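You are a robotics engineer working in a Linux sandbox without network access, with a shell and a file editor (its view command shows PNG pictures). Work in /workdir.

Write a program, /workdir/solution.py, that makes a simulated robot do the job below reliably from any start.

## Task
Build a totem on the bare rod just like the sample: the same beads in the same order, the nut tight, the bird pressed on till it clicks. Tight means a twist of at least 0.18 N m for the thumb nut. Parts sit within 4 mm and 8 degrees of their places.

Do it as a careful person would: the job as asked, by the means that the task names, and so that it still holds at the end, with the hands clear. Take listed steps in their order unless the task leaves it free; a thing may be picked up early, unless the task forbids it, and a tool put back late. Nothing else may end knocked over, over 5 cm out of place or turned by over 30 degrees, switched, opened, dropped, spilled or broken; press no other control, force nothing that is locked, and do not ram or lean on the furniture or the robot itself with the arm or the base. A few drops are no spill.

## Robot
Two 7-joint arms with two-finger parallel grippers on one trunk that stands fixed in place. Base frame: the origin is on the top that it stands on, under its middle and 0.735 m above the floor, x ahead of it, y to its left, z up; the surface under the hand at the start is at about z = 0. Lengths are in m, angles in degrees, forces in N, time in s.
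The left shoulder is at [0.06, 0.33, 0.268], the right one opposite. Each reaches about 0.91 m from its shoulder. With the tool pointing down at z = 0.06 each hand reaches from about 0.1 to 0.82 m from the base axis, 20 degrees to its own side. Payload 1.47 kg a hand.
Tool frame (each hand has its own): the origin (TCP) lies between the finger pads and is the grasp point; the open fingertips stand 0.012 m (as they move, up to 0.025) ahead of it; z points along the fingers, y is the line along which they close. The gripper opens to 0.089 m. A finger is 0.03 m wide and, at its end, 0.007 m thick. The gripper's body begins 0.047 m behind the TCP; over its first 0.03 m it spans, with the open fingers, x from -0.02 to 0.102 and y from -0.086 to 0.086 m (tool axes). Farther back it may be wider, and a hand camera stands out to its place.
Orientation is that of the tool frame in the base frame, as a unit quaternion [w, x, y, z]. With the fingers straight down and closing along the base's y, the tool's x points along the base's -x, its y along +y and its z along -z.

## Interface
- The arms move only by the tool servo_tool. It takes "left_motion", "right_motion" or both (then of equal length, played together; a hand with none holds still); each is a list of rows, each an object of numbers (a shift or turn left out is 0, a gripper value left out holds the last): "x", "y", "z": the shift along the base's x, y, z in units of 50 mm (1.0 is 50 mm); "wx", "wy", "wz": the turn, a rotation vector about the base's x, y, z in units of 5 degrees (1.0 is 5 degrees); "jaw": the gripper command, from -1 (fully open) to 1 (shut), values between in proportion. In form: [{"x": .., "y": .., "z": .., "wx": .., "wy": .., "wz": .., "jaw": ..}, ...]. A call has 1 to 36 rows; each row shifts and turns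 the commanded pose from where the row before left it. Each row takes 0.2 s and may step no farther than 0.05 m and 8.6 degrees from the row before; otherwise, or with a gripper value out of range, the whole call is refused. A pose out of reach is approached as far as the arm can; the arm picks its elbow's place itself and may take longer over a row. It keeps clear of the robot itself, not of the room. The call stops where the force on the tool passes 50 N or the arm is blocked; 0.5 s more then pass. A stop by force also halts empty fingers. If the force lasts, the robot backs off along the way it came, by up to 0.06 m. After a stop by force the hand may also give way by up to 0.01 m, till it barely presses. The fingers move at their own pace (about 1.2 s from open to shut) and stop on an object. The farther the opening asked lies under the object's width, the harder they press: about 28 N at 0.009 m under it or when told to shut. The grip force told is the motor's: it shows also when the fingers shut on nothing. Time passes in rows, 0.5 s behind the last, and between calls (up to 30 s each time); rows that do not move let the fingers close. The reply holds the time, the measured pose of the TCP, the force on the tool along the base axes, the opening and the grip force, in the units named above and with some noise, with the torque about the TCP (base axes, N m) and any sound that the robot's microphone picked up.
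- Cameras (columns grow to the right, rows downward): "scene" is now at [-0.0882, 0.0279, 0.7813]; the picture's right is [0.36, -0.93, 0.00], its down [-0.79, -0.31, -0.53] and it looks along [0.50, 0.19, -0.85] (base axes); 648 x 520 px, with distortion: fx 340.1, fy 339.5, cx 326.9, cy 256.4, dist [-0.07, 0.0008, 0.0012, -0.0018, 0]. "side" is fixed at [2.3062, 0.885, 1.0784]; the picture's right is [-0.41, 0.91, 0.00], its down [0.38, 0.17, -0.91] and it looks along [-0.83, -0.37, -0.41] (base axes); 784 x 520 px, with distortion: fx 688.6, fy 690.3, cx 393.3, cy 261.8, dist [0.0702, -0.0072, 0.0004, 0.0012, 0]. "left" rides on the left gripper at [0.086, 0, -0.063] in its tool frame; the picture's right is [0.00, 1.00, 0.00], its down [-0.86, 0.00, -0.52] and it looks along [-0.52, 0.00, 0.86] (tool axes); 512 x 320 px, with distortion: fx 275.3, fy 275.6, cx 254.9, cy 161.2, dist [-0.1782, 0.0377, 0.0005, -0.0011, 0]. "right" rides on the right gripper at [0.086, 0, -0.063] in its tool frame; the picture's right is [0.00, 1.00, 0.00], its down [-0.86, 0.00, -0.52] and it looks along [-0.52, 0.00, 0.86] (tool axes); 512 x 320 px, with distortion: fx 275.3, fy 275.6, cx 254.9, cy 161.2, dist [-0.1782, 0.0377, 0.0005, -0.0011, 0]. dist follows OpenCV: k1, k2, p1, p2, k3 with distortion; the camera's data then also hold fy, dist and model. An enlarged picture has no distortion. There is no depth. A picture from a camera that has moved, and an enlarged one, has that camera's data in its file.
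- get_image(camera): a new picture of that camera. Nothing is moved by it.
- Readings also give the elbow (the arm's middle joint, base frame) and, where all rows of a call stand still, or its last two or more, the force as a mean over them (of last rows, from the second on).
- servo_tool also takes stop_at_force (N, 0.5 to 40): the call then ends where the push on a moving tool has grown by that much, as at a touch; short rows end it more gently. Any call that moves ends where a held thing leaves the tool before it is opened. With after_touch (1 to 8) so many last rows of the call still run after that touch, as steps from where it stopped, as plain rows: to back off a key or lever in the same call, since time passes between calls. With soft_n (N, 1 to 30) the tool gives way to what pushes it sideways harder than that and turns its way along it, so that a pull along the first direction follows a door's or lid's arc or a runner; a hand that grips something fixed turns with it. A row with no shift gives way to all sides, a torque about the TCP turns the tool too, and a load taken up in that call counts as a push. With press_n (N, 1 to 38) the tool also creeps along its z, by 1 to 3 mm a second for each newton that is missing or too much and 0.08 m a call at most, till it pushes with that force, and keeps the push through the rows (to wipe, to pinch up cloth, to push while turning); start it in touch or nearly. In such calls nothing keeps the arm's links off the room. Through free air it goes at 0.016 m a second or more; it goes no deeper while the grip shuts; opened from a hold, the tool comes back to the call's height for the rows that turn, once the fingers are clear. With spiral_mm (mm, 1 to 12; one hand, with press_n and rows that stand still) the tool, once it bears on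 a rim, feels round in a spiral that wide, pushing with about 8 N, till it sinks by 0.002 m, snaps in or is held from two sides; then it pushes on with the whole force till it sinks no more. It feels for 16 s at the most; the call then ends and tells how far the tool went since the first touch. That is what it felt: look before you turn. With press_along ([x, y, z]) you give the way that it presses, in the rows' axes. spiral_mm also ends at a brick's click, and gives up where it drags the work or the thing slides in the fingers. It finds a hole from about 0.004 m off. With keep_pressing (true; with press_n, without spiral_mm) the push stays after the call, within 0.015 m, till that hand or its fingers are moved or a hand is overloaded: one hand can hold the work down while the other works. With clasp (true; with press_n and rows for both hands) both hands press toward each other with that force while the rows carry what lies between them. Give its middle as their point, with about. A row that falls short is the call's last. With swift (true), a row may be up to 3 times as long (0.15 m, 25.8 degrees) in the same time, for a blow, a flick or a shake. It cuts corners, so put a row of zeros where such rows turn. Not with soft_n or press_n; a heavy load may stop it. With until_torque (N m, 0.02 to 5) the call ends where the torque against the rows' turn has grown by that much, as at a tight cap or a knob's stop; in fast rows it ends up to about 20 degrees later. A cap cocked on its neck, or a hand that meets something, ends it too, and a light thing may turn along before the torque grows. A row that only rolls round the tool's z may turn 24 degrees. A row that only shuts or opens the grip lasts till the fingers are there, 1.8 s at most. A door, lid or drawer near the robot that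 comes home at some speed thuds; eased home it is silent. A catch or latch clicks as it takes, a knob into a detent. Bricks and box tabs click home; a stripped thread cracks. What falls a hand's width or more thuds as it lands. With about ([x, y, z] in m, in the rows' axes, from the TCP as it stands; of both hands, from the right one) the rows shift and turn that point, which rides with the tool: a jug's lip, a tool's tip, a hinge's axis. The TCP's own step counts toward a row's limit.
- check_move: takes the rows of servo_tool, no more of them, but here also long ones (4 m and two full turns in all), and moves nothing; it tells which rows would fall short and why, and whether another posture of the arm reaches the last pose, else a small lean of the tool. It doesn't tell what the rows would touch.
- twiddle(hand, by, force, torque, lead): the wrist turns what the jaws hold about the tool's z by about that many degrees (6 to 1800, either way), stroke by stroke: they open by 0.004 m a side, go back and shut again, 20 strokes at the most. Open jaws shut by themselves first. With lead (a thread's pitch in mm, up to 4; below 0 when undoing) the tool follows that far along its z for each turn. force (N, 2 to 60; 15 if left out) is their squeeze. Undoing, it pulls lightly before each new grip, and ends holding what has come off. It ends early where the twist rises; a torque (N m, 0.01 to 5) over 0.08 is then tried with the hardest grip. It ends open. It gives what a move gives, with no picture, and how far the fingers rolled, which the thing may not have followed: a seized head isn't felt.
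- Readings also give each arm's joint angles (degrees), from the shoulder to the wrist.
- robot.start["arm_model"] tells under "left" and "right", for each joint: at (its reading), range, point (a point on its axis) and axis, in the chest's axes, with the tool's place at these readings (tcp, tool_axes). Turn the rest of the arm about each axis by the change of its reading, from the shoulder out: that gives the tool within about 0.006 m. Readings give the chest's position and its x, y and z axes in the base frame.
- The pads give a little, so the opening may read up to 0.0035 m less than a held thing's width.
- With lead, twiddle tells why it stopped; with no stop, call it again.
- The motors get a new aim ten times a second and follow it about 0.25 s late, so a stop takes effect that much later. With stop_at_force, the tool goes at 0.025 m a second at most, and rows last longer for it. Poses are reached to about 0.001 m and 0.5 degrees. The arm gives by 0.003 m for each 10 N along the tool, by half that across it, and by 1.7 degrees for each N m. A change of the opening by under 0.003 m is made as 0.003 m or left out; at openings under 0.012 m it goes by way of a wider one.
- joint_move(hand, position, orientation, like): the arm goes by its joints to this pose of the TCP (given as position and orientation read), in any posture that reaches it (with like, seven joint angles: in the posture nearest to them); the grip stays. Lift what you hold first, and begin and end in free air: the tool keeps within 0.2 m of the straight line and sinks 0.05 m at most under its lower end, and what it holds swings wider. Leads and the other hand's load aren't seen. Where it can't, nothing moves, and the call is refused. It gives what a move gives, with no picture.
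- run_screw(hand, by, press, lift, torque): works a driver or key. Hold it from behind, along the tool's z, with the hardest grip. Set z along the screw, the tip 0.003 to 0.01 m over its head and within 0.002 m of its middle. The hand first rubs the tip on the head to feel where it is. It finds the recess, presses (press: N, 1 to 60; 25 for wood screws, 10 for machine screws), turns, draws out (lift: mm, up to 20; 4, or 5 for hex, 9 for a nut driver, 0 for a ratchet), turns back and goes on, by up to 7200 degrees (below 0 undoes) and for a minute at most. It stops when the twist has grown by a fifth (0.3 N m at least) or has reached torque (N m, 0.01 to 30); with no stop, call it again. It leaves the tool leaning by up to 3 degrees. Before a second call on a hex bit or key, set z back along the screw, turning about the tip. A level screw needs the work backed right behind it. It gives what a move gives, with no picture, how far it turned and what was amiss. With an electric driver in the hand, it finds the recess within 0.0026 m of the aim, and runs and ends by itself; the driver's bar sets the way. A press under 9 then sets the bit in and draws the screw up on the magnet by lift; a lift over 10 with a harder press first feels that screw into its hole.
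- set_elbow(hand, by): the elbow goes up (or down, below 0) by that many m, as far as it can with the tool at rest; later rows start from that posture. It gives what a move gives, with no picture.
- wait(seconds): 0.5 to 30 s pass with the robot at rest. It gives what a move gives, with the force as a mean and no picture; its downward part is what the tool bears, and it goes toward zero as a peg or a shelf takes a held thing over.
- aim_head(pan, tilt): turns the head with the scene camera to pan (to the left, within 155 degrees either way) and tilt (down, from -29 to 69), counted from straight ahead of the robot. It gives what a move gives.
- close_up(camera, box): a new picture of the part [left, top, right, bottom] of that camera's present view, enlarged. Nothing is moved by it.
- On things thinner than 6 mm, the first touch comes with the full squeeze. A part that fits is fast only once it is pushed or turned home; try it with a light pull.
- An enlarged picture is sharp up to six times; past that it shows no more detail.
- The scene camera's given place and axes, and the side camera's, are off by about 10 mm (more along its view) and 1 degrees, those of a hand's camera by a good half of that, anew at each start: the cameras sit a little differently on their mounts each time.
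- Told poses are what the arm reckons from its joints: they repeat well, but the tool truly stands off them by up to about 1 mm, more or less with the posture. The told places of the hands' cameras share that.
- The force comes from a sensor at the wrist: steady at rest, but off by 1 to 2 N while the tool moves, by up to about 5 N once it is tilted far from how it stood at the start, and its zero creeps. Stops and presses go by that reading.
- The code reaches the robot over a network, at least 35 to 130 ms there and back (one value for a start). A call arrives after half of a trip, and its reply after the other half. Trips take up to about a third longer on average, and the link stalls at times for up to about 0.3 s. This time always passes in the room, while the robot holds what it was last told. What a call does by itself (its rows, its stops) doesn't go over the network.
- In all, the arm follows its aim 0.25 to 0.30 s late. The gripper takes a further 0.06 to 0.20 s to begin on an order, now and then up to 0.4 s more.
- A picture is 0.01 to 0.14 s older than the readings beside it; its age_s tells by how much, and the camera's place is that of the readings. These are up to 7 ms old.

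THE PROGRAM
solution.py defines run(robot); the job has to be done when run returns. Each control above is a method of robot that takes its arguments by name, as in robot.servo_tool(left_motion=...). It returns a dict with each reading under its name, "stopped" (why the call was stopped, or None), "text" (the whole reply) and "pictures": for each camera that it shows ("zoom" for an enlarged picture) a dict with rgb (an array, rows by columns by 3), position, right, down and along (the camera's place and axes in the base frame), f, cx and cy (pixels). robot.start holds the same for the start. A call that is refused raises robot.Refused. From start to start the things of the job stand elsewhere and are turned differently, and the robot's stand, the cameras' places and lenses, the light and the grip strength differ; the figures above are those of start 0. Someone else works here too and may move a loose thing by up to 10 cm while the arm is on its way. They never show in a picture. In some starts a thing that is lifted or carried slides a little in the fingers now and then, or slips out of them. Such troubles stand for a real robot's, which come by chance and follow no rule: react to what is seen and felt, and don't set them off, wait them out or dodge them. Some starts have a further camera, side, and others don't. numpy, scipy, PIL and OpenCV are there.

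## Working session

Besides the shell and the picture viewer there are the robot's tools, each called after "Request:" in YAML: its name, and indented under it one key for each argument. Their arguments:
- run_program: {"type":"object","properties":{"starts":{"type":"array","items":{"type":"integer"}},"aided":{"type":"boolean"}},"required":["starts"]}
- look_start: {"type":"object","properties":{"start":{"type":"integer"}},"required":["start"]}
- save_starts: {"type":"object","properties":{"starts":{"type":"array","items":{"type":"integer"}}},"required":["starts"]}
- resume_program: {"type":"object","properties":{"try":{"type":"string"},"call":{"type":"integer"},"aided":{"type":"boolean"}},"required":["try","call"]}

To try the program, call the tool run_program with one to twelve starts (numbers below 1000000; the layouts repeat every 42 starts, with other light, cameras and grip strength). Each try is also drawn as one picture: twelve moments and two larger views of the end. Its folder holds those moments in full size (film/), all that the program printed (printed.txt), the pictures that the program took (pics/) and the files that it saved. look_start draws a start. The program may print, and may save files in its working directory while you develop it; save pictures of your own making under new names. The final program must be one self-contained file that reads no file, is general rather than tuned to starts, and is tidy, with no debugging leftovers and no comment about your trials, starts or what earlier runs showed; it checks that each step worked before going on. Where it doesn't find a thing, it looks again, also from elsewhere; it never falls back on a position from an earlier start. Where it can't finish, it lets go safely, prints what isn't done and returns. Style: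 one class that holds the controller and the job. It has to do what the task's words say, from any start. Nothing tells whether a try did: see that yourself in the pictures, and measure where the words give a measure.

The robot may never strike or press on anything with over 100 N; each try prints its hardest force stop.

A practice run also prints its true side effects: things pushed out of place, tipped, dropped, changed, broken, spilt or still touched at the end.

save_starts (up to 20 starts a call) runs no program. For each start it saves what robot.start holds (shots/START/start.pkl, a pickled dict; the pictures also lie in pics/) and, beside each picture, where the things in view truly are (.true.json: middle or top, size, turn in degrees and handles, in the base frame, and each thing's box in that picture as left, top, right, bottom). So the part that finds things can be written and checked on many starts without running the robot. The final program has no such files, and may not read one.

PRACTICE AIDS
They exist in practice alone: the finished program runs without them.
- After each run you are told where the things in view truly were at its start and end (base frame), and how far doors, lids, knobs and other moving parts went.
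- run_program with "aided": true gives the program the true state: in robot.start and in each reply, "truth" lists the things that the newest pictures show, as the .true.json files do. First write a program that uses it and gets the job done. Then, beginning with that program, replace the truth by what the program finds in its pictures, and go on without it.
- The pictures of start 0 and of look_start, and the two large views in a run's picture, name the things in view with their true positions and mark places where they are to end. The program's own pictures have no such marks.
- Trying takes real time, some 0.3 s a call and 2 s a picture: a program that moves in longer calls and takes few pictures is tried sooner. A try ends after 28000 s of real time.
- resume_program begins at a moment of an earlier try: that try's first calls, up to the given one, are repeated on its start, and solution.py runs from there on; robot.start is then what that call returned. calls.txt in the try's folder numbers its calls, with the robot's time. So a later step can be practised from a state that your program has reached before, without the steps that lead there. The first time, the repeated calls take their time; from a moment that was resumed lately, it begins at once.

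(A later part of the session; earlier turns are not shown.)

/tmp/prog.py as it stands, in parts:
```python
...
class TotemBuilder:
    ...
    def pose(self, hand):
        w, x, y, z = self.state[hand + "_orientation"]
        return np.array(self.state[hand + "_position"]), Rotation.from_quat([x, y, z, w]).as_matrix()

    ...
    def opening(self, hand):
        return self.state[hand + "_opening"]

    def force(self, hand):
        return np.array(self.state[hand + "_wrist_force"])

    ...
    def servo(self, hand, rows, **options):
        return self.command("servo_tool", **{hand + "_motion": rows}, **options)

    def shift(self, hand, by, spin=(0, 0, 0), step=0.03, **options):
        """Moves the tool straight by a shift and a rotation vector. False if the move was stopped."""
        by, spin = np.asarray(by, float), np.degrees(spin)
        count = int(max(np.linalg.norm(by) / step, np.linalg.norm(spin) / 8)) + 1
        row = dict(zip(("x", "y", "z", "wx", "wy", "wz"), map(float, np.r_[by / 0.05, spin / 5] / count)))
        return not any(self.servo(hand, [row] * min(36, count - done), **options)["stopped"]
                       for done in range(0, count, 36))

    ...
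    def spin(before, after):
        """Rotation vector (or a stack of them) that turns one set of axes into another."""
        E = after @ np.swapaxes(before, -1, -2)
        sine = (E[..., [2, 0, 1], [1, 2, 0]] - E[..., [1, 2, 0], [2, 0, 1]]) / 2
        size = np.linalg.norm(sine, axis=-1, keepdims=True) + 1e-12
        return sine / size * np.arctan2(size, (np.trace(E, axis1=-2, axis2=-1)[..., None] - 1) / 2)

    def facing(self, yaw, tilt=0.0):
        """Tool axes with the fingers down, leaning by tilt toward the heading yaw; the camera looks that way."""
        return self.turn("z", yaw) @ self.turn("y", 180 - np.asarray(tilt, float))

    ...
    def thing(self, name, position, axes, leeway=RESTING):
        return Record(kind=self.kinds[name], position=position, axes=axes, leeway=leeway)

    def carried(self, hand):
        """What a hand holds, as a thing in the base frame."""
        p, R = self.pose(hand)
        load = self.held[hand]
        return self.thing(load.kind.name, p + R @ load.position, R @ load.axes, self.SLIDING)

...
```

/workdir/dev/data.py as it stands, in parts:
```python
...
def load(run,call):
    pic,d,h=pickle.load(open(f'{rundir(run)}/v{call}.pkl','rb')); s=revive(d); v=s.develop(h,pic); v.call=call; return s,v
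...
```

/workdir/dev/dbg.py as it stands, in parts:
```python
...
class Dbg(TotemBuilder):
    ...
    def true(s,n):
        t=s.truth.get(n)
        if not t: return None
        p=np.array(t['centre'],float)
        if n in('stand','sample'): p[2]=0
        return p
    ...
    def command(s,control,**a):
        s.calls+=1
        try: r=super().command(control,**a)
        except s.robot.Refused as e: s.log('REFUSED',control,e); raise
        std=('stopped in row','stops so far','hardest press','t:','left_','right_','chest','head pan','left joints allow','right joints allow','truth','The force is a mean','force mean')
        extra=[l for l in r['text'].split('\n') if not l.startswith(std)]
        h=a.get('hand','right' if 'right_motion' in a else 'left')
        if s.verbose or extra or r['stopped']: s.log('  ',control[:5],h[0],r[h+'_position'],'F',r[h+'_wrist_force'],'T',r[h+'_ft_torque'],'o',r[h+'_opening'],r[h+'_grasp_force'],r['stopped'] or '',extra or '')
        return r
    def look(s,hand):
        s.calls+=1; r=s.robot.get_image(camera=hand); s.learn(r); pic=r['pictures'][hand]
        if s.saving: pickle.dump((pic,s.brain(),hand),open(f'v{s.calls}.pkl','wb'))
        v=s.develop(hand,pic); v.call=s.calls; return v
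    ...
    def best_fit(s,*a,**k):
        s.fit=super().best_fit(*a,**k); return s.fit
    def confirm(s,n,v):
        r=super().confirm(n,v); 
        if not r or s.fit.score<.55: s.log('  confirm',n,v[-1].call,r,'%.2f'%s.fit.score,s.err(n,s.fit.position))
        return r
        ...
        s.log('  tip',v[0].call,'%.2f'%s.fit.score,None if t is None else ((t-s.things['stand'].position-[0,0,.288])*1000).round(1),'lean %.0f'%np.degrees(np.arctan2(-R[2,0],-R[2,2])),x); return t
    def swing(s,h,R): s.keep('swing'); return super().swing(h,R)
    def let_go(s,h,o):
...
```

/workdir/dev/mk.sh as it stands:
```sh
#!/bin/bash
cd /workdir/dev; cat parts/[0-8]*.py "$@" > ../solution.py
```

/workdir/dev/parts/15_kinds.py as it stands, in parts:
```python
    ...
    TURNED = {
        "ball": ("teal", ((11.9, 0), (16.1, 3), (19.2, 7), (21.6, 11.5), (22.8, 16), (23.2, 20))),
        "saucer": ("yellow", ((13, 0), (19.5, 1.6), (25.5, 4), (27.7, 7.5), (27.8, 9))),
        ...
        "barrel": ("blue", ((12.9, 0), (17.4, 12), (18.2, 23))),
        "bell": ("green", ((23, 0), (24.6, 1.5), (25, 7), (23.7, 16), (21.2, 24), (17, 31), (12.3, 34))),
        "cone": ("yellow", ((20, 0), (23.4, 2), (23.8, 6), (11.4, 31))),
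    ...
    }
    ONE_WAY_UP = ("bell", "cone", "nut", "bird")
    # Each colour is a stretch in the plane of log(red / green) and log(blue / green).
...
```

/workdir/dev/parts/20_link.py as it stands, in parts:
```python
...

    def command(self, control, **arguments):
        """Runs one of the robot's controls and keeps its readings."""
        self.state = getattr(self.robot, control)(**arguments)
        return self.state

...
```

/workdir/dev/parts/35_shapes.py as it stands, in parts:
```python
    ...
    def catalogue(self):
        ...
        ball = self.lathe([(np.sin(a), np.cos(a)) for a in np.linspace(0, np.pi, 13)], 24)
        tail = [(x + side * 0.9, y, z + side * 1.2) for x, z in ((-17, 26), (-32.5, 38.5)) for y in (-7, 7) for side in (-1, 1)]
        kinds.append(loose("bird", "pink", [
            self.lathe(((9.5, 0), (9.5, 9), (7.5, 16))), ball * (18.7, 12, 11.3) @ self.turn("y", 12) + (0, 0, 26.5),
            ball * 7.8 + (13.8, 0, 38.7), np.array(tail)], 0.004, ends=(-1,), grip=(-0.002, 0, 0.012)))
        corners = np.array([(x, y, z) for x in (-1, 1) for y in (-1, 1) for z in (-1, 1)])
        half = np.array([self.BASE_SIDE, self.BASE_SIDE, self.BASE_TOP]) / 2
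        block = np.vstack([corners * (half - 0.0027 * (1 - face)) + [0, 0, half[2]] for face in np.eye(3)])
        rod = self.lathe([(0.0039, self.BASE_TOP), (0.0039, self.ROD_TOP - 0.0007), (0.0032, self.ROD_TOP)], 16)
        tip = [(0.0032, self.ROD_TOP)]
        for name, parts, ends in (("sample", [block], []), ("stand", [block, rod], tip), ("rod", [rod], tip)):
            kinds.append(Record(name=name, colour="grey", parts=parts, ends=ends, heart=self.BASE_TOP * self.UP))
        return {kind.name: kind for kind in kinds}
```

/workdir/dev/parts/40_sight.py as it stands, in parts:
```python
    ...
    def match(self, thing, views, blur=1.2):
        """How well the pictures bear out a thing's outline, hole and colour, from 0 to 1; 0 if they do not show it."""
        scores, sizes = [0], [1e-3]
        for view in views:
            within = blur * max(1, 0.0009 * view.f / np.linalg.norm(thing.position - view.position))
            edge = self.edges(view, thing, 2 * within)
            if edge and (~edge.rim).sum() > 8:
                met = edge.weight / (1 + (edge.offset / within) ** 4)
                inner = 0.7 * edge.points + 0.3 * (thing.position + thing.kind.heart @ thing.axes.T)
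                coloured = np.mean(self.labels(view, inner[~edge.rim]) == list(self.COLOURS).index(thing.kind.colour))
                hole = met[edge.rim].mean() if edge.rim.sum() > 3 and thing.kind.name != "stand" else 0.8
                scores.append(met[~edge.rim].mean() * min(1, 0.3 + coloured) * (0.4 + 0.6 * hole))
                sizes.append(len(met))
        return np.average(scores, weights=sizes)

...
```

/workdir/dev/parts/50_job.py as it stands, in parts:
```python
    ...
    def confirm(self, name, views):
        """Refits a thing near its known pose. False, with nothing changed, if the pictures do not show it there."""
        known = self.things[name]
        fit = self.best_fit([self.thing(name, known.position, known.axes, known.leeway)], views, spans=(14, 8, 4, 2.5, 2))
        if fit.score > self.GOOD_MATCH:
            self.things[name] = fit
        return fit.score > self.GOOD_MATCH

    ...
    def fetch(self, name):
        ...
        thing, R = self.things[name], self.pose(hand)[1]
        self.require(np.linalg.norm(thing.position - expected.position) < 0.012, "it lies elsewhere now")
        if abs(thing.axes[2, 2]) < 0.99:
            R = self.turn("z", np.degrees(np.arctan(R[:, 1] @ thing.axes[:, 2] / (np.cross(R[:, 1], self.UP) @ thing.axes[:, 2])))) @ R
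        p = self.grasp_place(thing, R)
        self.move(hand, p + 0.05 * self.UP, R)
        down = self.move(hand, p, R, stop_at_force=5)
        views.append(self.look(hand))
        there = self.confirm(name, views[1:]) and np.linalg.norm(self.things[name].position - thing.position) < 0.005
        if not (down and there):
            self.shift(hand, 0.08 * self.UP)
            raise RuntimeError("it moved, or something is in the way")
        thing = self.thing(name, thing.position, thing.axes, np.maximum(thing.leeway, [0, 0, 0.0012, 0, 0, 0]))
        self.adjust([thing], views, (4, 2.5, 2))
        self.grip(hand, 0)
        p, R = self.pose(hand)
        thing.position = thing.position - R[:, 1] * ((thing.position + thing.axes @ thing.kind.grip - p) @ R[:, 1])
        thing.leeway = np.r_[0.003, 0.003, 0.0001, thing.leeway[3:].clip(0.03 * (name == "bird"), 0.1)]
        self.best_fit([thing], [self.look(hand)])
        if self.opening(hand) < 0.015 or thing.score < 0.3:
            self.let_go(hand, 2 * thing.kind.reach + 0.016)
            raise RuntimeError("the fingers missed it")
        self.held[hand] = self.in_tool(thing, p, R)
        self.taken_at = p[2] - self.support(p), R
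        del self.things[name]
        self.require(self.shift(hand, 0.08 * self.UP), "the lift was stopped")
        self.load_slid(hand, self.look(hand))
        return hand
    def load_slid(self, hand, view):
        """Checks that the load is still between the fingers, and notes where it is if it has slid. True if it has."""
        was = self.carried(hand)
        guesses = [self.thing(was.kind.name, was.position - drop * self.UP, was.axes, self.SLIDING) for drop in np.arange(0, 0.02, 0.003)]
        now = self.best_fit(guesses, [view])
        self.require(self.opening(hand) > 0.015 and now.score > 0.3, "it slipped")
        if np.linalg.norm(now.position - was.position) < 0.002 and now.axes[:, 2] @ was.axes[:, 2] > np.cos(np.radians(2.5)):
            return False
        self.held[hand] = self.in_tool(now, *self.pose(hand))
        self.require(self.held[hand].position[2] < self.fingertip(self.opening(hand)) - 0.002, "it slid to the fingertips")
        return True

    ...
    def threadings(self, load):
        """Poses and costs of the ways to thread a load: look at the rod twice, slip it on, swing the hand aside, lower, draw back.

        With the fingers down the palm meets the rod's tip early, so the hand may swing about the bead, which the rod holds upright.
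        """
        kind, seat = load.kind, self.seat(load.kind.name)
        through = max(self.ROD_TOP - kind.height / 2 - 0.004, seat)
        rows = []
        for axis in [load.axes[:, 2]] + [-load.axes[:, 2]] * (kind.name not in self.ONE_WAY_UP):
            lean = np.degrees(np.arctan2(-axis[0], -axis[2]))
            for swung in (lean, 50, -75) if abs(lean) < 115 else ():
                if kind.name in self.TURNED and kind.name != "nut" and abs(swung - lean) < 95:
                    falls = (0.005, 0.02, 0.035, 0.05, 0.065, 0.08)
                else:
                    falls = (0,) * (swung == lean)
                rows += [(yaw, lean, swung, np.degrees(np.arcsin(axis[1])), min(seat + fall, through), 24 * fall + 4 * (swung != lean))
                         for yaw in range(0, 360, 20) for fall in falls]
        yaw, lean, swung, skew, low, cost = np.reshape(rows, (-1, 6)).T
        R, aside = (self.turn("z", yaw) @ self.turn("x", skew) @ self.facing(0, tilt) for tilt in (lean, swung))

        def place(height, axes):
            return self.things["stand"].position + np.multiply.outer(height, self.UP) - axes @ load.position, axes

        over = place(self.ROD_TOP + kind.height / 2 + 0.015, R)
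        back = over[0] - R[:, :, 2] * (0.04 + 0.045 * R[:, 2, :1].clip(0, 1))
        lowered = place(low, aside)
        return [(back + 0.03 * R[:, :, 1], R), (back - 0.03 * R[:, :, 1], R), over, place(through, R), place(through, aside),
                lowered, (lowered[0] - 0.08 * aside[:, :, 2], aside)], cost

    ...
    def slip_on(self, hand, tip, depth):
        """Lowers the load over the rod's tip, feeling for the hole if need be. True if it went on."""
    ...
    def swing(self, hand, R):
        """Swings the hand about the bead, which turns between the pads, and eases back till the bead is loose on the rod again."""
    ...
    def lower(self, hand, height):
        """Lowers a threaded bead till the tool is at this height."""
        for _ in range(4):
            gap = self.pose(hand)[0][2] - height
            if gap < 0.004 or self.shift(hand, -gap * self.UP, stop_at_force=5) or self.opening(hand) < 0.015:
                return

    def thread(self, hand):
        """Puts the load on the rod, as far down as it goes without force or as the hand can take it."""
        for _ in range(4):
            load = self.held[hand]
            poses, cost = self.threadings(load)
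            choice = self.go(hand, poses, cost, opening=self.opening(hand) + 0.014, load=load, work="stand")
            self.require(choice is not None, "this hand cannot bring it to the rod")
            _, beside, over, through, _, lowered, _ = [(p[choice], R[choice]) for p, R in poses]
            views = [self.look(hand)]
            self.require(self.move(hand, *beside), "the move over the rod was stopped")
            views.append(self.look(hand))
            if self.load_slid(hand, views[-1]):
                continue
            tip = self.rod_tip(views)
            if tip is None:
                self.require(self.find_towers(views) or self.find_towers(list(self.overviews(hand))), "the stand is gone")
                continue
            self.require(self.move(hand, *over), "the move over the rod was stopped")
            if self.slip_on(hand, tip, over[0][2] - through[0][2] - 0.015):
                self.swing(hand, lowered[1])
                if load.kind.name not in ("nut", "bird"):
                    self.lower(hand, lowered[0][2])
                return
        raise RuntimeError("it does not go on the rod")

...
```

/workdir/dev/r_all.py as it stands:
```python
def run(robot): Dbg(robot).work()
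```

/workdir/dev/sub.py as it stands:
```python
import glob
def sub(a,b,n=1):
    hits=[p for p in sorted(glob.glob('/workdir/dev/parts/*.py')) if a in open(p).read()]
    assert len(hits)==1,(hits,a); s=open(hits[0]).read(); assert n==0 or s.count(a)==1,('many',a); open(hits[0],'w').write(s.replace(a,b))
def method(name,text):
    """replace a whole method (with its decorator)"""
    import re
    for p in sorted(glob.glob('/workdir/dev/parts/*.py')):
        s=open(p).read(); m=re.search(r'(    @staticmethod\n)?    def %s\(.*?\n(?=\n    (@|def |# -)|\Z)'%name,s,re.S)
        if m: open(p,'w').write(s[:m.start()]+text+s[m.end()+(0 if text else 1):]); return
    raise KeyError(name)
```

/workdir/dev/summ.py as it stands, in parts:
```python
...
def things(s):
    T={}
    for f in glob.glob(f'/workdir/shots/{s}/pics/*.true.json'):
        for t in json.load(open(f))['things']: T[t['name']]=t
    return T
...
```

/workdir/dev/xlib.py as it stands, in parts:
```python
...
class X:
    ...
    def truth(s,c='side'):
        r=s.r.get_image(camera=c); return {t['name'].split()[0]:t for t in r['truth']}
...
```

Request:
resume_program:
  try: "027_start19"
  call: 49
  aided: true

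```text
start 19: the program ran to its end; ended at 133 s after 66 calls; force stops 0; side effects: totem teal ball is still touched; picture: runs/029_start19/film.png
truly, at the start (base frame, m): totem stand middle [0.443, 0.192, 0.144], turned -128.0 degrees; ball bead middle [0.312, -0.128, 0.02], turned -156.0 degrees; saucer bead middle [0.673, 0.3, 0.009], turned -5.0 degrees; melon bead middle [0.526, 0.071, 0.018], turned -141.0 degrees; drum bead middle [0.168, 0.143, 0.015], turned 122.0 degrees; diamond bead middle [0.336, 0.12, 0.015], turned -123.0 degrees; bell bead middle [0.699, 0.151, 0.017], turned 4.0 degrees; berry bead middle [0.606, 0.19, 0.014], turned -43.0 degrees; thumb nut middle [0.389, -0.109, 0.007], turned -53.0 degrees; bird finial middle [0.618, 0.008, 0.012], turned -137.0 degrees; sample totem middle [0.322, 0.394, 0.163], turned 83.0 degrees; cone bead middle [0.495, -0.014, 0.016], turned 45.0 degrees; barrel bead middle [0.361, -0.021, 0.023], turned 45.0 degrees
truly, at the end (base frame, m): totem stand middle [0.442, 0.194, 0.144], turned -127.0 degrees; ball bead middle [0.442, 0.193, 0.317], turned 7.0 degrees; saucer bead middle [0.673, 0.3, 0.009], turned -5.0 degrees; melon bead middle [0.526, 0.071, 0.018], turned -141.0 degrees; drum bead middle [0.168, 0.143, 0.015], turned 122.0 degrees; diamond bead middle [0.336, 0.12, 0.015], turned -123.0 degrees; bell bead middle [0.699, 0.151, 0.017], turned 4.0 degrees; berry bead middle [0.606, 0.19, 0.014], turned -43.0 degrees; thumb nut middle [0.389, -0.109, 0.007], turned -53.0 degrees; bird finial middle [0.618, 0.008, 0.012], turned -137.0 degrees; sample totem middle [0.322, 0.394, 0.163], turned 83.0 degrees; barrel bead middle [0.361, -0.021, 0.023], turned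 45.0 degrees; cone bead middle [0.495, -0.014, 0.016], turned 45.0 degrees
[[ 0.7686  0.6397 -0.008 ]
 [ 0.6397 -0.7686 -0.0072]
 [-0.0108  0.0004 -0.9999]] [-0.0006  0.0001  0.0071]
dy 0
 z 268.0 [-3.  0.] 0 F [-0.1 -0.1  0.8] T [-0.02  0.01  0.  ] [0.443, 0.192] 0
 z 262.0 [-3.  0.] 0 F [-0.1  0.1  0.9] T [ 0.01  0.01 -0.  ] [0.443, 0.192] 0
 z 257.0 [-3. -1.] 0 F [ 0.1 -0.   0.6] T [-0.01 -0.02  0.01] [0.443, 0.192] 0
 z 252.0 [-3. -1.] 0 F [0.  0.4 0.6] T [ 0.01 -0.   -0.  ] [0.443, 0.192] 0
 z 248.0 [-2. -1.] 2 F [0.3 0.7 0.3] T [ 0.05 -0.04 -0.  ] [0.443, 0.192] 0
 z 242.0 [-2. -1.] 2 F [0.1 0.5 0.8] T [ 0.02  0.01 -0.  ] [0.443, 0.192] 0
 z 237.0 [-2. -1.] 2 F [0.2 0.1 0.9] T [ 0.02 -0.02  0.01] [0.443, 0.192] 0
 z 232.0 [-2. -1.] 2 F [-0.1  0.7  0.8] T [-0.02  0.07  0.  ] [0.443, 0.192] 0
 z 227.0 [-2. -1.] 2 F [-0.   0.2  0.9] T [-0.01  0.02 -0.01] [0.443, 0.192] 0
dy 0.0008
 z 268.0 [-3.  0.] 2 F [ 0.2 -0.2  1. ] T [-0.03 -0.03  0.  ] [0.443, 0.192] 0
 z 262.0 [-3.  0.] 2 F [-0.1 -0.1  0.6] T [-0.01  0.01  0.  ] [0.443, 0.192] 0
 z 257.0 [-3.  0.] 2 F [0.2 0.2 0.7] T [ 0.03 -0.03 -0.  ] [0.443, 0.192] 0
 z 252.0 [-3.  0.] 2 F [-0.1 -0.1  0.7] T [-0.01  0.01  0.  ] [0.443, 0.192] 0
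 z 247.0 [-3.  0.] 2 F [0.1 0.2 1. ] T [ 0.03 -0.   -0.01] [0.443, 0.192] 0
 z 242.0 [-3.  0.] 2 F [0.  0.3 0.9] T [ 0.04 -0.    0.01] [0.443, 0.192] 0
 z 237.0 [-3.  0.] 2 F [-0.1  0.1  0.8] T [ 0.01  0.01 -0.01] [0.443, 0.192] 0
 z 231.0 [-3.  0.] 2 F [-0.2 -0.1  0.9] T [-0.01  0.03  0.  ] [0.443, 0.192] 0
 z 226.0 [-3.  0.] 2 F [0.2 0.1 0.8] T [ 0.03 -0.03 -0.01] [0.443, 0.192] 0
dy -0.0008
 z 269.0 [-3.  0.] 6 F [ 1.5  4.5 -1. ] T [-0.13  0.01  0.  ] [0.443, 0.192] 0
 z 264.0 [-3.  0.] 6 F [ 1.2  4.4 -1. ] T [-0.14  0.06 -0.01] [0.443, 0.192] 0
 z 259.0 [-3.  0.] 6 F [-0.3  4.6 -1.8] T [-0.09 -0.02 -0.01] [0.443, 0.192] 0
 z 256.0 [-3.  0.] 5 F [-0.   2.  -5.8] T [-0.22 -0.02 -0.01] [0.443, 0.192] 0
 z 254.0 [-2.  1.] 5 F [ -2.2  -1.2 -12. ] T [-0.25 -0.05 -0.01] [0.443, 0.192] 0
 z 247.0 [-3.  0.] 4 F [-2.4 -2.8 -6.9] T [-0.45  0.08  0.  ] [0.443, 0.192] 0
 z 241.0 [-3.  0.] 4 F [-1.9 -1.6 -6.7] T [-0.27 -0.   -0.01] [0.443, 0.192] 0
 z 236.0 [-3.  0.] 4 F [-1.6 -1.6 -7. ] T [-0.34 -0.04 -0.01] [0.443, 0.192] 0
 z 232.0 [-3.  0.] 4 F [-2.1 -1.7 -6.8] T [-0.28  0.02 -0.01] [0.443, 0.192] 0
```

```bash
cd /workdir/dev; cat > r_sw.py <<'E'
import glob
def run(robot):
    s=Dbg(robot,'/workdir/runs/027_start19/52_swing.ckpt'); s.saving=False; h='left'; L=s.held[h]; n=L.kind.name
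    s.shift(h,[0,0,.264-s.carried(h).position[2]],stop_at_force=6)
    P,A=s.pose(h); yaw=np.degrees(np.arctan2(A[1,1],A[0,1]))-90; R=s.facing(yaw,50); w=s.spin(A,R); u=w/np.linalg.norm(w); hd=np.cross(s.UP,u)
    def rot(w): s.shift(h,[0,0,0],w,about=(s.pose(h)[1]@L.position).tolist())
    def tell(k):
        s.look(h); T=np.array(s.state[h+'_ft_torque']); F=s.force(h); print(n,k,'z %.0f'%(s.true(n)[2]*1000),'tilt',s.truth[n]['tilt'],'T.u %.2f T.h %.2f'%(T@u,T@hd),'F.u %.1f F.h %.1f Fz %.1f'%(F@u,F@hd,F[2]),s.truth['stand']['centre'][:2]); return T@hd
    def ease():
        for k in range(8):
            t=tell('ease')
            if abs(t)<.06: break
            rot(hd*np.sign(t)*np.radians(2))
    ease(); rot(w+u*.07); rot(-u*.07); print('swung'); ease()
    for k in range(4): print(s.shift(h,[0,0,-.045],stop_at_force=5)); ease()
E
./mk.sh dbg.py r_sw.py
```

```text
(no output)
```

Request:
resume_program:
  try: "027_start19"
  call: 52
  aided: true

```text
start 19: the program ran to its end; ended at 98 s after 15 calls; force stops 0; side effects: totem teal ball is still touched; picture: runs/030_start19/film.png
truly, at the start (base frame, m): totem stand middle [0.443, 0.192, 0.144], turned -128.0 degrees; ball bead middle [0.312, -0.128, 0.02], turned -156.0 degrees; saucer bead middle [0.673, 0.3, 0.009], turned -5.0 degrees; melon bead middle [0.526, 0.071, 0.018], turned -141.0 degrees; drum bead middle [0.168, 0.143, 0.015], turned 122.0 degrees; diamond bead middle [0.336, 0.12, 0.015], turned -123.0 degrees; bell bead middle [0.699, 0.151, 0.017], turned 4.0 degrees; berry bead middle [0.606, 0.19, 0.014], turned -43.0 degrees; thumb nut middle [0.389, -0.109, 0.007], turned -53.0 degrees; bird finial middle [0.618, 0.008, 0.012], turned -137.0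 degrees; sample totem middle [0.322, 0.394, 0.163], turned 83.0 degrees; cone bead middle [0.495, -0.014, 0.016], turned 45.0 degrees; barrel bead middle [0.361, -0.021, 0.023], turned 45.0 degrees
truly, at the end (base frame, m): totem stand middle [0.443, 0.192, 0.144], turned -128.0 degrees; ball bead middle [0.443, 0.192, 0.084], turned 4.0 degrees; saucer bead middle [0.673, 0.3, 0.009], turned -5.0 degrees; melon bead middle [0.526, 0.071, 0.018], turned -141.0 degrees; drum bead middle [0.168, 0.143, 0.015], turned 122.0 degrees; diamond bead middle [0.336, 0.12, 0.015], turned -123.0 degrees; bell bead middle [0.699, 0.151, 0.017], turned 4.0 degrees; berry bead middle [0.606, 0.19, 0.014], turned -43.0 degrees; thumb nut middle [0.389, -0.109, 0.007], turned -53.0 degrees; bird finial middle [0.618, 0.008, 0.012], turned -137.0 degrees; cone bead middle [0.495, -0.014, 0.016], turned 45.0 degrees; sample totem middle [0.322, 0.394, 0.163], turned 83.0 degrees; barrel bead middle [0.361, -0.021, 0.023], turned 45.0 degrees
ball ease z 265 tilt 0 T.u -0.02 T.h -0.01 F.u -0.1 F.h 0.2 Fz -1.0 [0.443, 0.192]
swung
ball ease z 265 tilt 4 T.u 0.28 T.h 0.09 F.u 0.5 F.h 0.3 Fz -2.0 [0.443, 0.192]
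ball ease z 264 tilt 2 T.u 0.23 T.h -0.00 F.u -0.2 F.h -0.5 Fz -2.3 [0.443, 0.192]
True
ball ease z 219 tilt 2 T.u 0.23 T.h -0.02 F.u -0.2 F.h -0.9 Fz -1.9 [0.443, 0.192]
True
ball ease z 174 tilt 2 T.u 0.20 T.h -0.03 F.u -0.2 F.h -0.7 Fz -1.9 [0.443, 0.192]
True
ball ease z 129 tilt 2 T.u 0.19 T.h -0.02 F.u -0.2 F.h -0.7 Fz -1.9 [0.443, 0.192]
True
ball ease z 84 tilt 2 T.u 0.19 T.h -0.03 F.u -0.2 F.h -0.5 Fz -2.0 [0.443, 0.192]
```

```bash
cd /workdir/dev; python3 - <<'E'
from sub import *
sub('((11.9, 0), (16.1, 3), (19.2, 7), (21.6, 11.5), (22.8, 16), (23.2, 20))','((12.3, 0), (16.6, 3), (19.7, 7), (22.1, 11.5), (23.3, 16), (23.7, 20))')
sub('((23, 0), (24.6, 1.5), (25, 7), (23.7, 16), (21.2, 24), (17, 31), (12.3, 34))','((23.3, 0), (25, 1.5), (25.4, 7), (24.1, 16), (21.6, 24), (17.3, 31), (12.5, 34))')
sub('(0.0039, self.ROD_TOP - 0.0007)','(0.0037, self.ROD_TOP - 0.0007)')
sub('''                hole = met[edge.rim].mean() if edge.rim.sum() > 3 and thing.kind.name != "stand" else 0.8
                scores.append(met[~edge.rim].mean() * min(1, 0.3 + coloured) * (0.4 + 0.6 * hole))
''','''                hole = met[edge.rim].mean() if edge.rim.sum() > 3 and thing.kind.name != "stand" else 0.8
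                scores.append(met[~edge.rim].mean() * min(1, 0.3 + coloured + (thing.kind.name == "rod")) * (0.4 + 0.6 * hole))
''')
method('confirm','''    def confirm(self, name, views, least=GOOD_MATCH):
        """Refits a thing near its known pose. False, with nothing changed, if the pictures do not show it there."""
        known = self.things[name]
        fit = self.best_fit([self.thing(name, known.position, known.axes, known.leeway)], views, spans=(14, 8, 4, 2.5, 2))
        if fit.score > least:
            self.things[name] = fit
        return fit.score > least
''')
sub("self.confirm(name, views[1:]) and","self.confirm(name, views[1:], 0.25) and")
sub("thing.score < 0.3:","thing.score < 0.25:")
sub("and now.score > 0.3,","and now.score > 0.25,")
sub("falls = (0,) * (swung == lean)","falls = (0,) if swung == lean else ()")
sub('''if kind.name in self.TURNED and kind.name != "nut" and abs''','''if kind.name not in self.FASTENERS and abs''')
sub('''    ONE_WAY_UP =''','''    FASTENERS = ("nut", "bird")
    ONE_WAY_UP =''')
method('slip_on','''    def slip_on(self, hand, tip):
        """Lowers the load over the rod's tip, feeling for the hole if need be. True if it went on."""
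        def sunk():
            return tip[2] - self.carried(hand).position[2] + self.held[hand].kind.height / 2

        self.shift(hand, np.r_[tip[:2] - self.carried(hand).position[:2], sunk() + 0.005])
        self.shift(hand, -0.013 * self.UP, step=0.001, stop_at_force=3)
        if sunk() < 0.005 and self.opening(hand) > 0.015:
            self.servo(hand, [{}] * 2, press_n=4, spiral_mm=4, press_along=[0, 0, -1])
        if sunk() < 0.005:
            self.shift(hand, 0.03 * self.UP)
            return False
        return True
''')
method('swing','''    def swivel(self, hand, spin):
        """Turns the hand about the middle of its load."""
        self.shift(hand, np.zeros(3), spin, about=(self.pose(hand)[1] @ self.held[hand].position).tolist())

    def slide(self, hand, height, free_torque):
        """Slides a threaded bead till its middle is at this height. A bead that cants in the fingers is set straight again."""
        for force in (4, 5, 6, 8, 10, 12):
            for _ in range(4):
                heading = np.cross(self.pose(hand)[1][:, 1], self.UP)
                cant = (self.torque(hand) - free_torque) @ heading
                if abs(cant) > 0.07:
                    self.swivel(hand, heading * np.sign(cant) * np.radians(2))
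            gap = self.carried(hand).position[2] - height
            if abs(gap) < 0.003 or self.opening(hand) < 0.015 or self.shift(hand, -gap * self.UP, stop_at_force=force):
                return

    def sink(self, hand, R, height, free_torque):
        """Takes a bead from the rod's tip down to this height, with the hand swung to the given axes on the way."""
        spin = self.spin(self.pose(hand)[1], R)
        if np.linalg.norm(spin) > 0.1:
            self.slide(hand, self.ROD_TOP - self.held[hand].kind.height / 2 - 0.004, free_torque)
            slack = 0.07 * spin / np.linalg.norm(spin)
            self.swivel(hand, spin + slack)
            self.swivel(hand, -slack)
        self.slide(hand, height, free_torque)
''')
method('lower','')
sub('''            _, beside, over, through, _, lowered, _ = ''','''            _, beside, over, _, _, (p, R), _ = ''')
sub('''            if self.slip_on(hand, tip, over[0][2] - through[0][2] - 0.015):
                self.swing(hand, lowered[1])
                if load.kind.name not in ("nut", "bird"):
                    self.lower(hand, lowered[0][2])
                return
''','''            free_torque = self.torque(hand)
            if self.slip_on(hand, tip):
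                if load.kind.name in self.FASTENERS:
                    self.shift(hand, (p[2] - self.pose(hand)[0][2]) * self.UP, step=0.002, stop_at_force=4)
                else:
                    self.sink(hand, R, (p + R @ load.position)[2], free_torque)
                return
''')
sub('''    def command(self''','''    def torque(self, hand):
        return np.array(self.state[hand + "_ft_torque"])

    def command(self''')
E
sed -i "s/    def swing(s,h,R): s.keep('swing'); return super().swing(h,R)/    def swivel(s,h,w): super().swivel(h,w); s.log('  swivel %.0f'%np.degrees(np.linalg.norm(w)),s.torque(h))/; s/def confirm(s,n,v):/def confirm(s,n,v,*a):/; s/super().confirm(n,v)/super().confirm(n,v,*a)/" dbg.py
python3 - <<'E'
s=open('/workdir/dev/dbg.py').read()
s=s.replace("r['stopped'] or '',extra","(r['stopped'] or '').replace('the force on the tool changed by as much as was asked; the commanded pose now lies on the row\\'s line, as far along as the tool got','FORCE'),extra")
open('/workdir/dev/dbg.py','w').write(s)
E
sed -n '/def sink/,/def mount/p' parts/50_job.py | head -30; ./mk.sh dbg.py r_all.py
```

```text
    def sink(self, hand, R, height, free_torque):
        """Takes a bead from the rod's tip down to this height, with the hand swung to the given axes on the way."""
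        spin = self.spin(self.pose(hand)[1], R)
        if np.linalg.norm(spin) > 0.1:
            self.slide(hand, self.ROD_TOP - self.held[hand].kind.height / 2 - 0.004, free_torque)
            slack = 0.07 * spin / np.linalg.norm(spin)
            self.swivel(hand, spin + slack)
            self.swivel(hand, -slack)
        self.slide(hand, height, free_torque)

    def thread(self, hand):
        """Puts the load on the rod, as far down as it goes without force or as the hand can take it."""
        for _ in range(4):
            load = self.held[hand]
            poses, cost = self.threadings(load)
            choice = self.go(hand, poses, cost, opening=self.opening(hand) + 0.014, load=load, work="stand")
            self.require(choice is not None, "this hand cannot bring it to the rod")
            _, beside, over, _, _, (p, R), _ = [(p[choice], R[choice]) for p, R in poses]
            views = [self.look(hand)]
            self.require(self.move(hand, *beside), "the move over the rod was stopped")
            views.append(self.look(hand))
            if self.load_slid(hand, views[-1]):
                continue
            tip = self.rod_tip(views)
            if tip is None:
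                self.require(self.find_towers(views) or self.find_towers(list(self.overviews(hand))), "the stand is gone")
                continue
            self.require(self.move(hand, *over), "the move over the rod was stopped")
            free_torque = self.torque(hand)
            if self.slip_on(hand, tip):
```

Request:
run_program:
  starts: [3,19,22,0]
  aided: true

```text
start 3: the program ran to its end; ended at 567 s after 279 calls; force stops 0; side effects: none; picture: runs/031_start3/film.png
truly, at the start (base frame, m): totem stand middle [0.499, 0.217, 0.144], turned -162.0 degrees; ball bead middle [0.414, -0.083, 0.02], turned 111.0 degrees; saucer bead middle [0.437, 0.051, 0.009], turned 170.0 degrees; melon bead middle [0.559, 0.071, 0.018], turned -85.0 degrees; drum bead middle [0.334, 0.071, 0.015], turned 87.0 degrees; diamond bead middle [0.242, -0.004, 0.015], turned 57.0 degrees; bell bead middle [0.7, 0.195, 0.017], turned -143.0 degrees; berry bead middle [0.602, 0.286, 0.014], turned 48.0 degrees; thumb nut middle [0.319, 0.224, 0.007], turned 173.0 degrees; bird finial middle [0.547, -0.064, 0.012], turned -109.0 degrees; sample totem middle [0.344, 0.451, 0.163], turned 58.0 degrees; cone bead middle [0.495, -0.014, 0.016], turned 45.0 degrees; barrel bead middle [0.361, -0.021, 0.023], turned 45.0 degrees
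truly, at the end (base frame, m): totem stand middle [0.499, 0.217, 0.144], turned -162.0 degrees; ball bead middle [0.498, 0.218, 0.065], turned 42.0 degrees; saucer bead middle [0.499, 0.218, 0.094], turned -160.0 degrees; melon bead middle [0.499, 0.217, 0.121], turned 1.0 degrees; drum bead middle [0.499, 0.216, 0.154], turned 115.0 degrees; diamond bead middle [0.498, 0.217, 0.184], turned 104.0 degrees; bell bead middle [0.498, 0.217, 0.216], turned -162.0 degrees; berry bead middle [0.498, 0.216, 0.246], turned 64.0 degrees; thumb nut middle [0.499, 0.217, 0.267], turned 60.0 degrees; bird finial middle [0.5, 0.218, 0.304], turned -178.0 degrees; sample totem middle [0.344, 0.451, 0.163], turned 58.0 degrees

start 19: the program ran to its end; ended at 547 s after 274 calls; force stops 0; side effects: none; picture: runs/031_start19/film.png
truly, at the start (base frame, m): totem stand middle [0.443, 0.192, 0.144], turned -128.0 degrees; ball bead middle [0.312, -0.128, 0.02], turned -156.0 degrees; saucer bead middle [0.673, 0.3, 0.009], turned -5.0 degrees; melon bead middle [0.526, 0.071, 0.018], turned -141.0 degrees; drum bead middle [0.168, 0.143, 0.015], turned 122.0 degrees; diamond bead middle [0.336, 0.12, 0.015], turned -123.0 degrees; bell bead middle [0.699, 0.151, 0.017], turned 4.0 degrees; berry bead middle [0.606, 0.19, 0.014], turned -43.0 degrees; thumb nut middle [0.389, -0.109, 0.007], turned -53.0 degrees; bird finial middle [0.618, 0.008, 0.012], turned -137.0 degrees; sample totem middle [0.322, 0.394, 0.163], turned 83.0 degrees; cone bead middle [0.495, -0.014, 0.016], turned 45.0 degrees; barrel bead middle [0.361, -0.021, 0.023], turned 45.0 degrees
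truly, at the end (base frame, m): totem stand middle [0.443, 0.194, 0.144], turned -127.0 degrees; ball bead middle [0.443, 0.193, 0.065], turned -54.0 degrees; saucer bead middle [0.443, 0.193, 0.094], turned 11.0 degrees; melon bead middle [0.443, 0.194, 0.121], turned -75.0 degrees; drum bead middle [0.443, 0.193, 0.154], turned -77.0 degrees; diamond bead middle [0.443, 0.195, 0.184], turned -90.0 degrees; bell bead middle [0.444, 0.194, 0.216], turned 69.0 degrees; berry bead middle [0.442, 0.193, 0.246], turned 4.0 degrees; thumb nut middle [0.443, 0.194, 0.267], turned -53.0 degrees; bird finial middle [0.444, 0.194, 0.304], turned -156.0 degrees; sample totem middle [0.322, 0.394, 0.163], turned 83.0 degrees

start 22: the program ran to its end; ended at 75 s after 45 calls; force stops 0; side effects: none; picture: runs/031_start22/film.png
truly, at the start (base frame, m): totem stand middle [0.377, 0.19, 0.144], turned 46.0 degrees; ball bead middle [0.54, 0.112, 0.02], turned 135.0 degrees; saucer bead middle [0.537, 0.223, 0.009], turned 103.0 degrees; melon bead middle [0.624, 0.083, 0.018], turned 61.0 degrees; drum bead middle [0.455, 0.301, 0.015], turned 82.0 degrees; diamond bead middle [0.292, 0.093, 0.015], turned -157.0 degrees; bell bead middle [0.721, 0.193, 0.017], turned -6.0 degrees; berry bead middle [0.424, 0.025, 0.014], turned 36.0 degrees; thumb nut middle [0.287, -0.051, 0.007], turned -167.0 degrees; bird finial middle [0.611, 0.292, 0.012], turned -123.0 degrees; barrel bead middle [0.361, -0.021, 0.023], turned 45.0 degrees; sample totem middle [0.38, 0.455, 0.163], turned 85.0 degrees; cone bead middle [0.495, -0.014, 0.016], turned 45.0 degrees
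truly, at the end (base frame, m): totem stand middle [0.377, 0.19, 0.144], turned 46.0 degrees; ball bead middle [0.488, 0.161, 0.02], turned 135.0 degrees; saucer bead middle [0.537, 0.223, 0.009], turned 103.0 degrees; melon bead middle [0.624, 0.083, 0.018], turned 61.0 degrees; drum bead middle [0.455, 0.301, 0.015], turned 82.0 degrees; diamond bead middle [0.292, 0.093, 0.015], turned -157.0 degrees; bell bead middle [0.721, 0.193, 0.017], turned -6.0 degrees; berry bead middle [0.424, 0.025, 0.014], turned 36.0 degrees; thumb nut middle [0.287, -0.051, 0.007], turned -167.0 degrees; bird finial middle [0.611, 0.292, 0.012], turned -123.0 degrees; sample totem middle [0.38, 0.455, 0.163], turned 85.0 degrees
The ball: it moved, or something is in the way.
The ball: it lies elsewhere now.
The ball: it is out of reach.
The ball: it is out of reach.
The ball: it is out of reach.
The ball: it is out of reach.
The ball: it is out of reach.
The ball: it is out of reach.
The ball: it is out of reach.
The ball: it is out of reach.
Not done: the ball is not on the rod.

start 0: the program ran to its end; ended at 147 s after 104 calls; force stops 0; side effects: none; picture: runs/031_start0/film.png
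truly, at the start (base frame, m): totem stand middle [0.339, 0.158, 0.144], turned -91.0 degrees; ball bead middle [0.47, 0.013, 0.02], turned 29.0 degrees; saucer bead middle [0.477, 0.2, 0.009], turned 7.0 degrees; melon bead middle [0.387, 0.281, 0.018], turned 13.0 degrees; drum bead middle [0.248, -0.004, 0.015], turned -17.0 degrees; diamond bead middle [0.472, 0.111, 0.015], turned -104.0 degrees; bell bead middle [0.552, 0.381, 0.017], turned 34.0 degrees; berry bead middle [0.381, 0.002, 0.014], turned -138.0 degrees; thumb nut middle [0.226, 0.185, 0.007], turned -20.0 degrees; bird finial middle [0.576, 0.155, 0.012], turned 113.0 degrees; barrel bead middle [0.47, -0.06, 0.023], turned 90.0 degrees; cone bead middle [0.56, 0.04, 0.016], turned 90.0 degrees; sample totem middle [0.105, 0.196, 0.163], turned 91.0 degrees
truly, at the end (base frame, m): totem stand middle [0.339, 0.158, 0.144], turned -91.0 degrees; ball bead middle [0.47, 0.013, 0.02], turned 29.0 degrees; saucer bead middle [0.477, 0.2, 0.009], turned 7.0 degrees; melon bead middle [0.387, 0.281, 0.018], turned 13.0 degrees; drum bead middle [0.248, -0.004, 0.015], turned -17.0 degrees; diamond bead middle [0.472, 0.111, 0.015], turned -104.0 degrees; bell bead middle [0.552, 0.381, 0.017], turned 34.0 degrees; berry bead middle [0.381, 0.002, 0.014], turned -138.0 degrees; thumb nut middle [0.226, 0.185, 0.007], turned -20.0 degrees; bird finial middle [0.576, 0.155, 0.012], turned 113.0 degrees
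The ball: it lies elsewhere now.
The ball: it moved, or something is in the way.
The ball: it moved, or something is in the way.
The ball: it moved, or something is in the way.
The ball: it moved, or something is in the way.
The ball: it moved, or something is in the way.
The ball: it moved, or something is in the way.
The ball: it moved, or something is in the way.
The ball: it moved, or something is in the way.
The ball: it moved, or something is in the way.
Not done: the ball is not on the rod.
```

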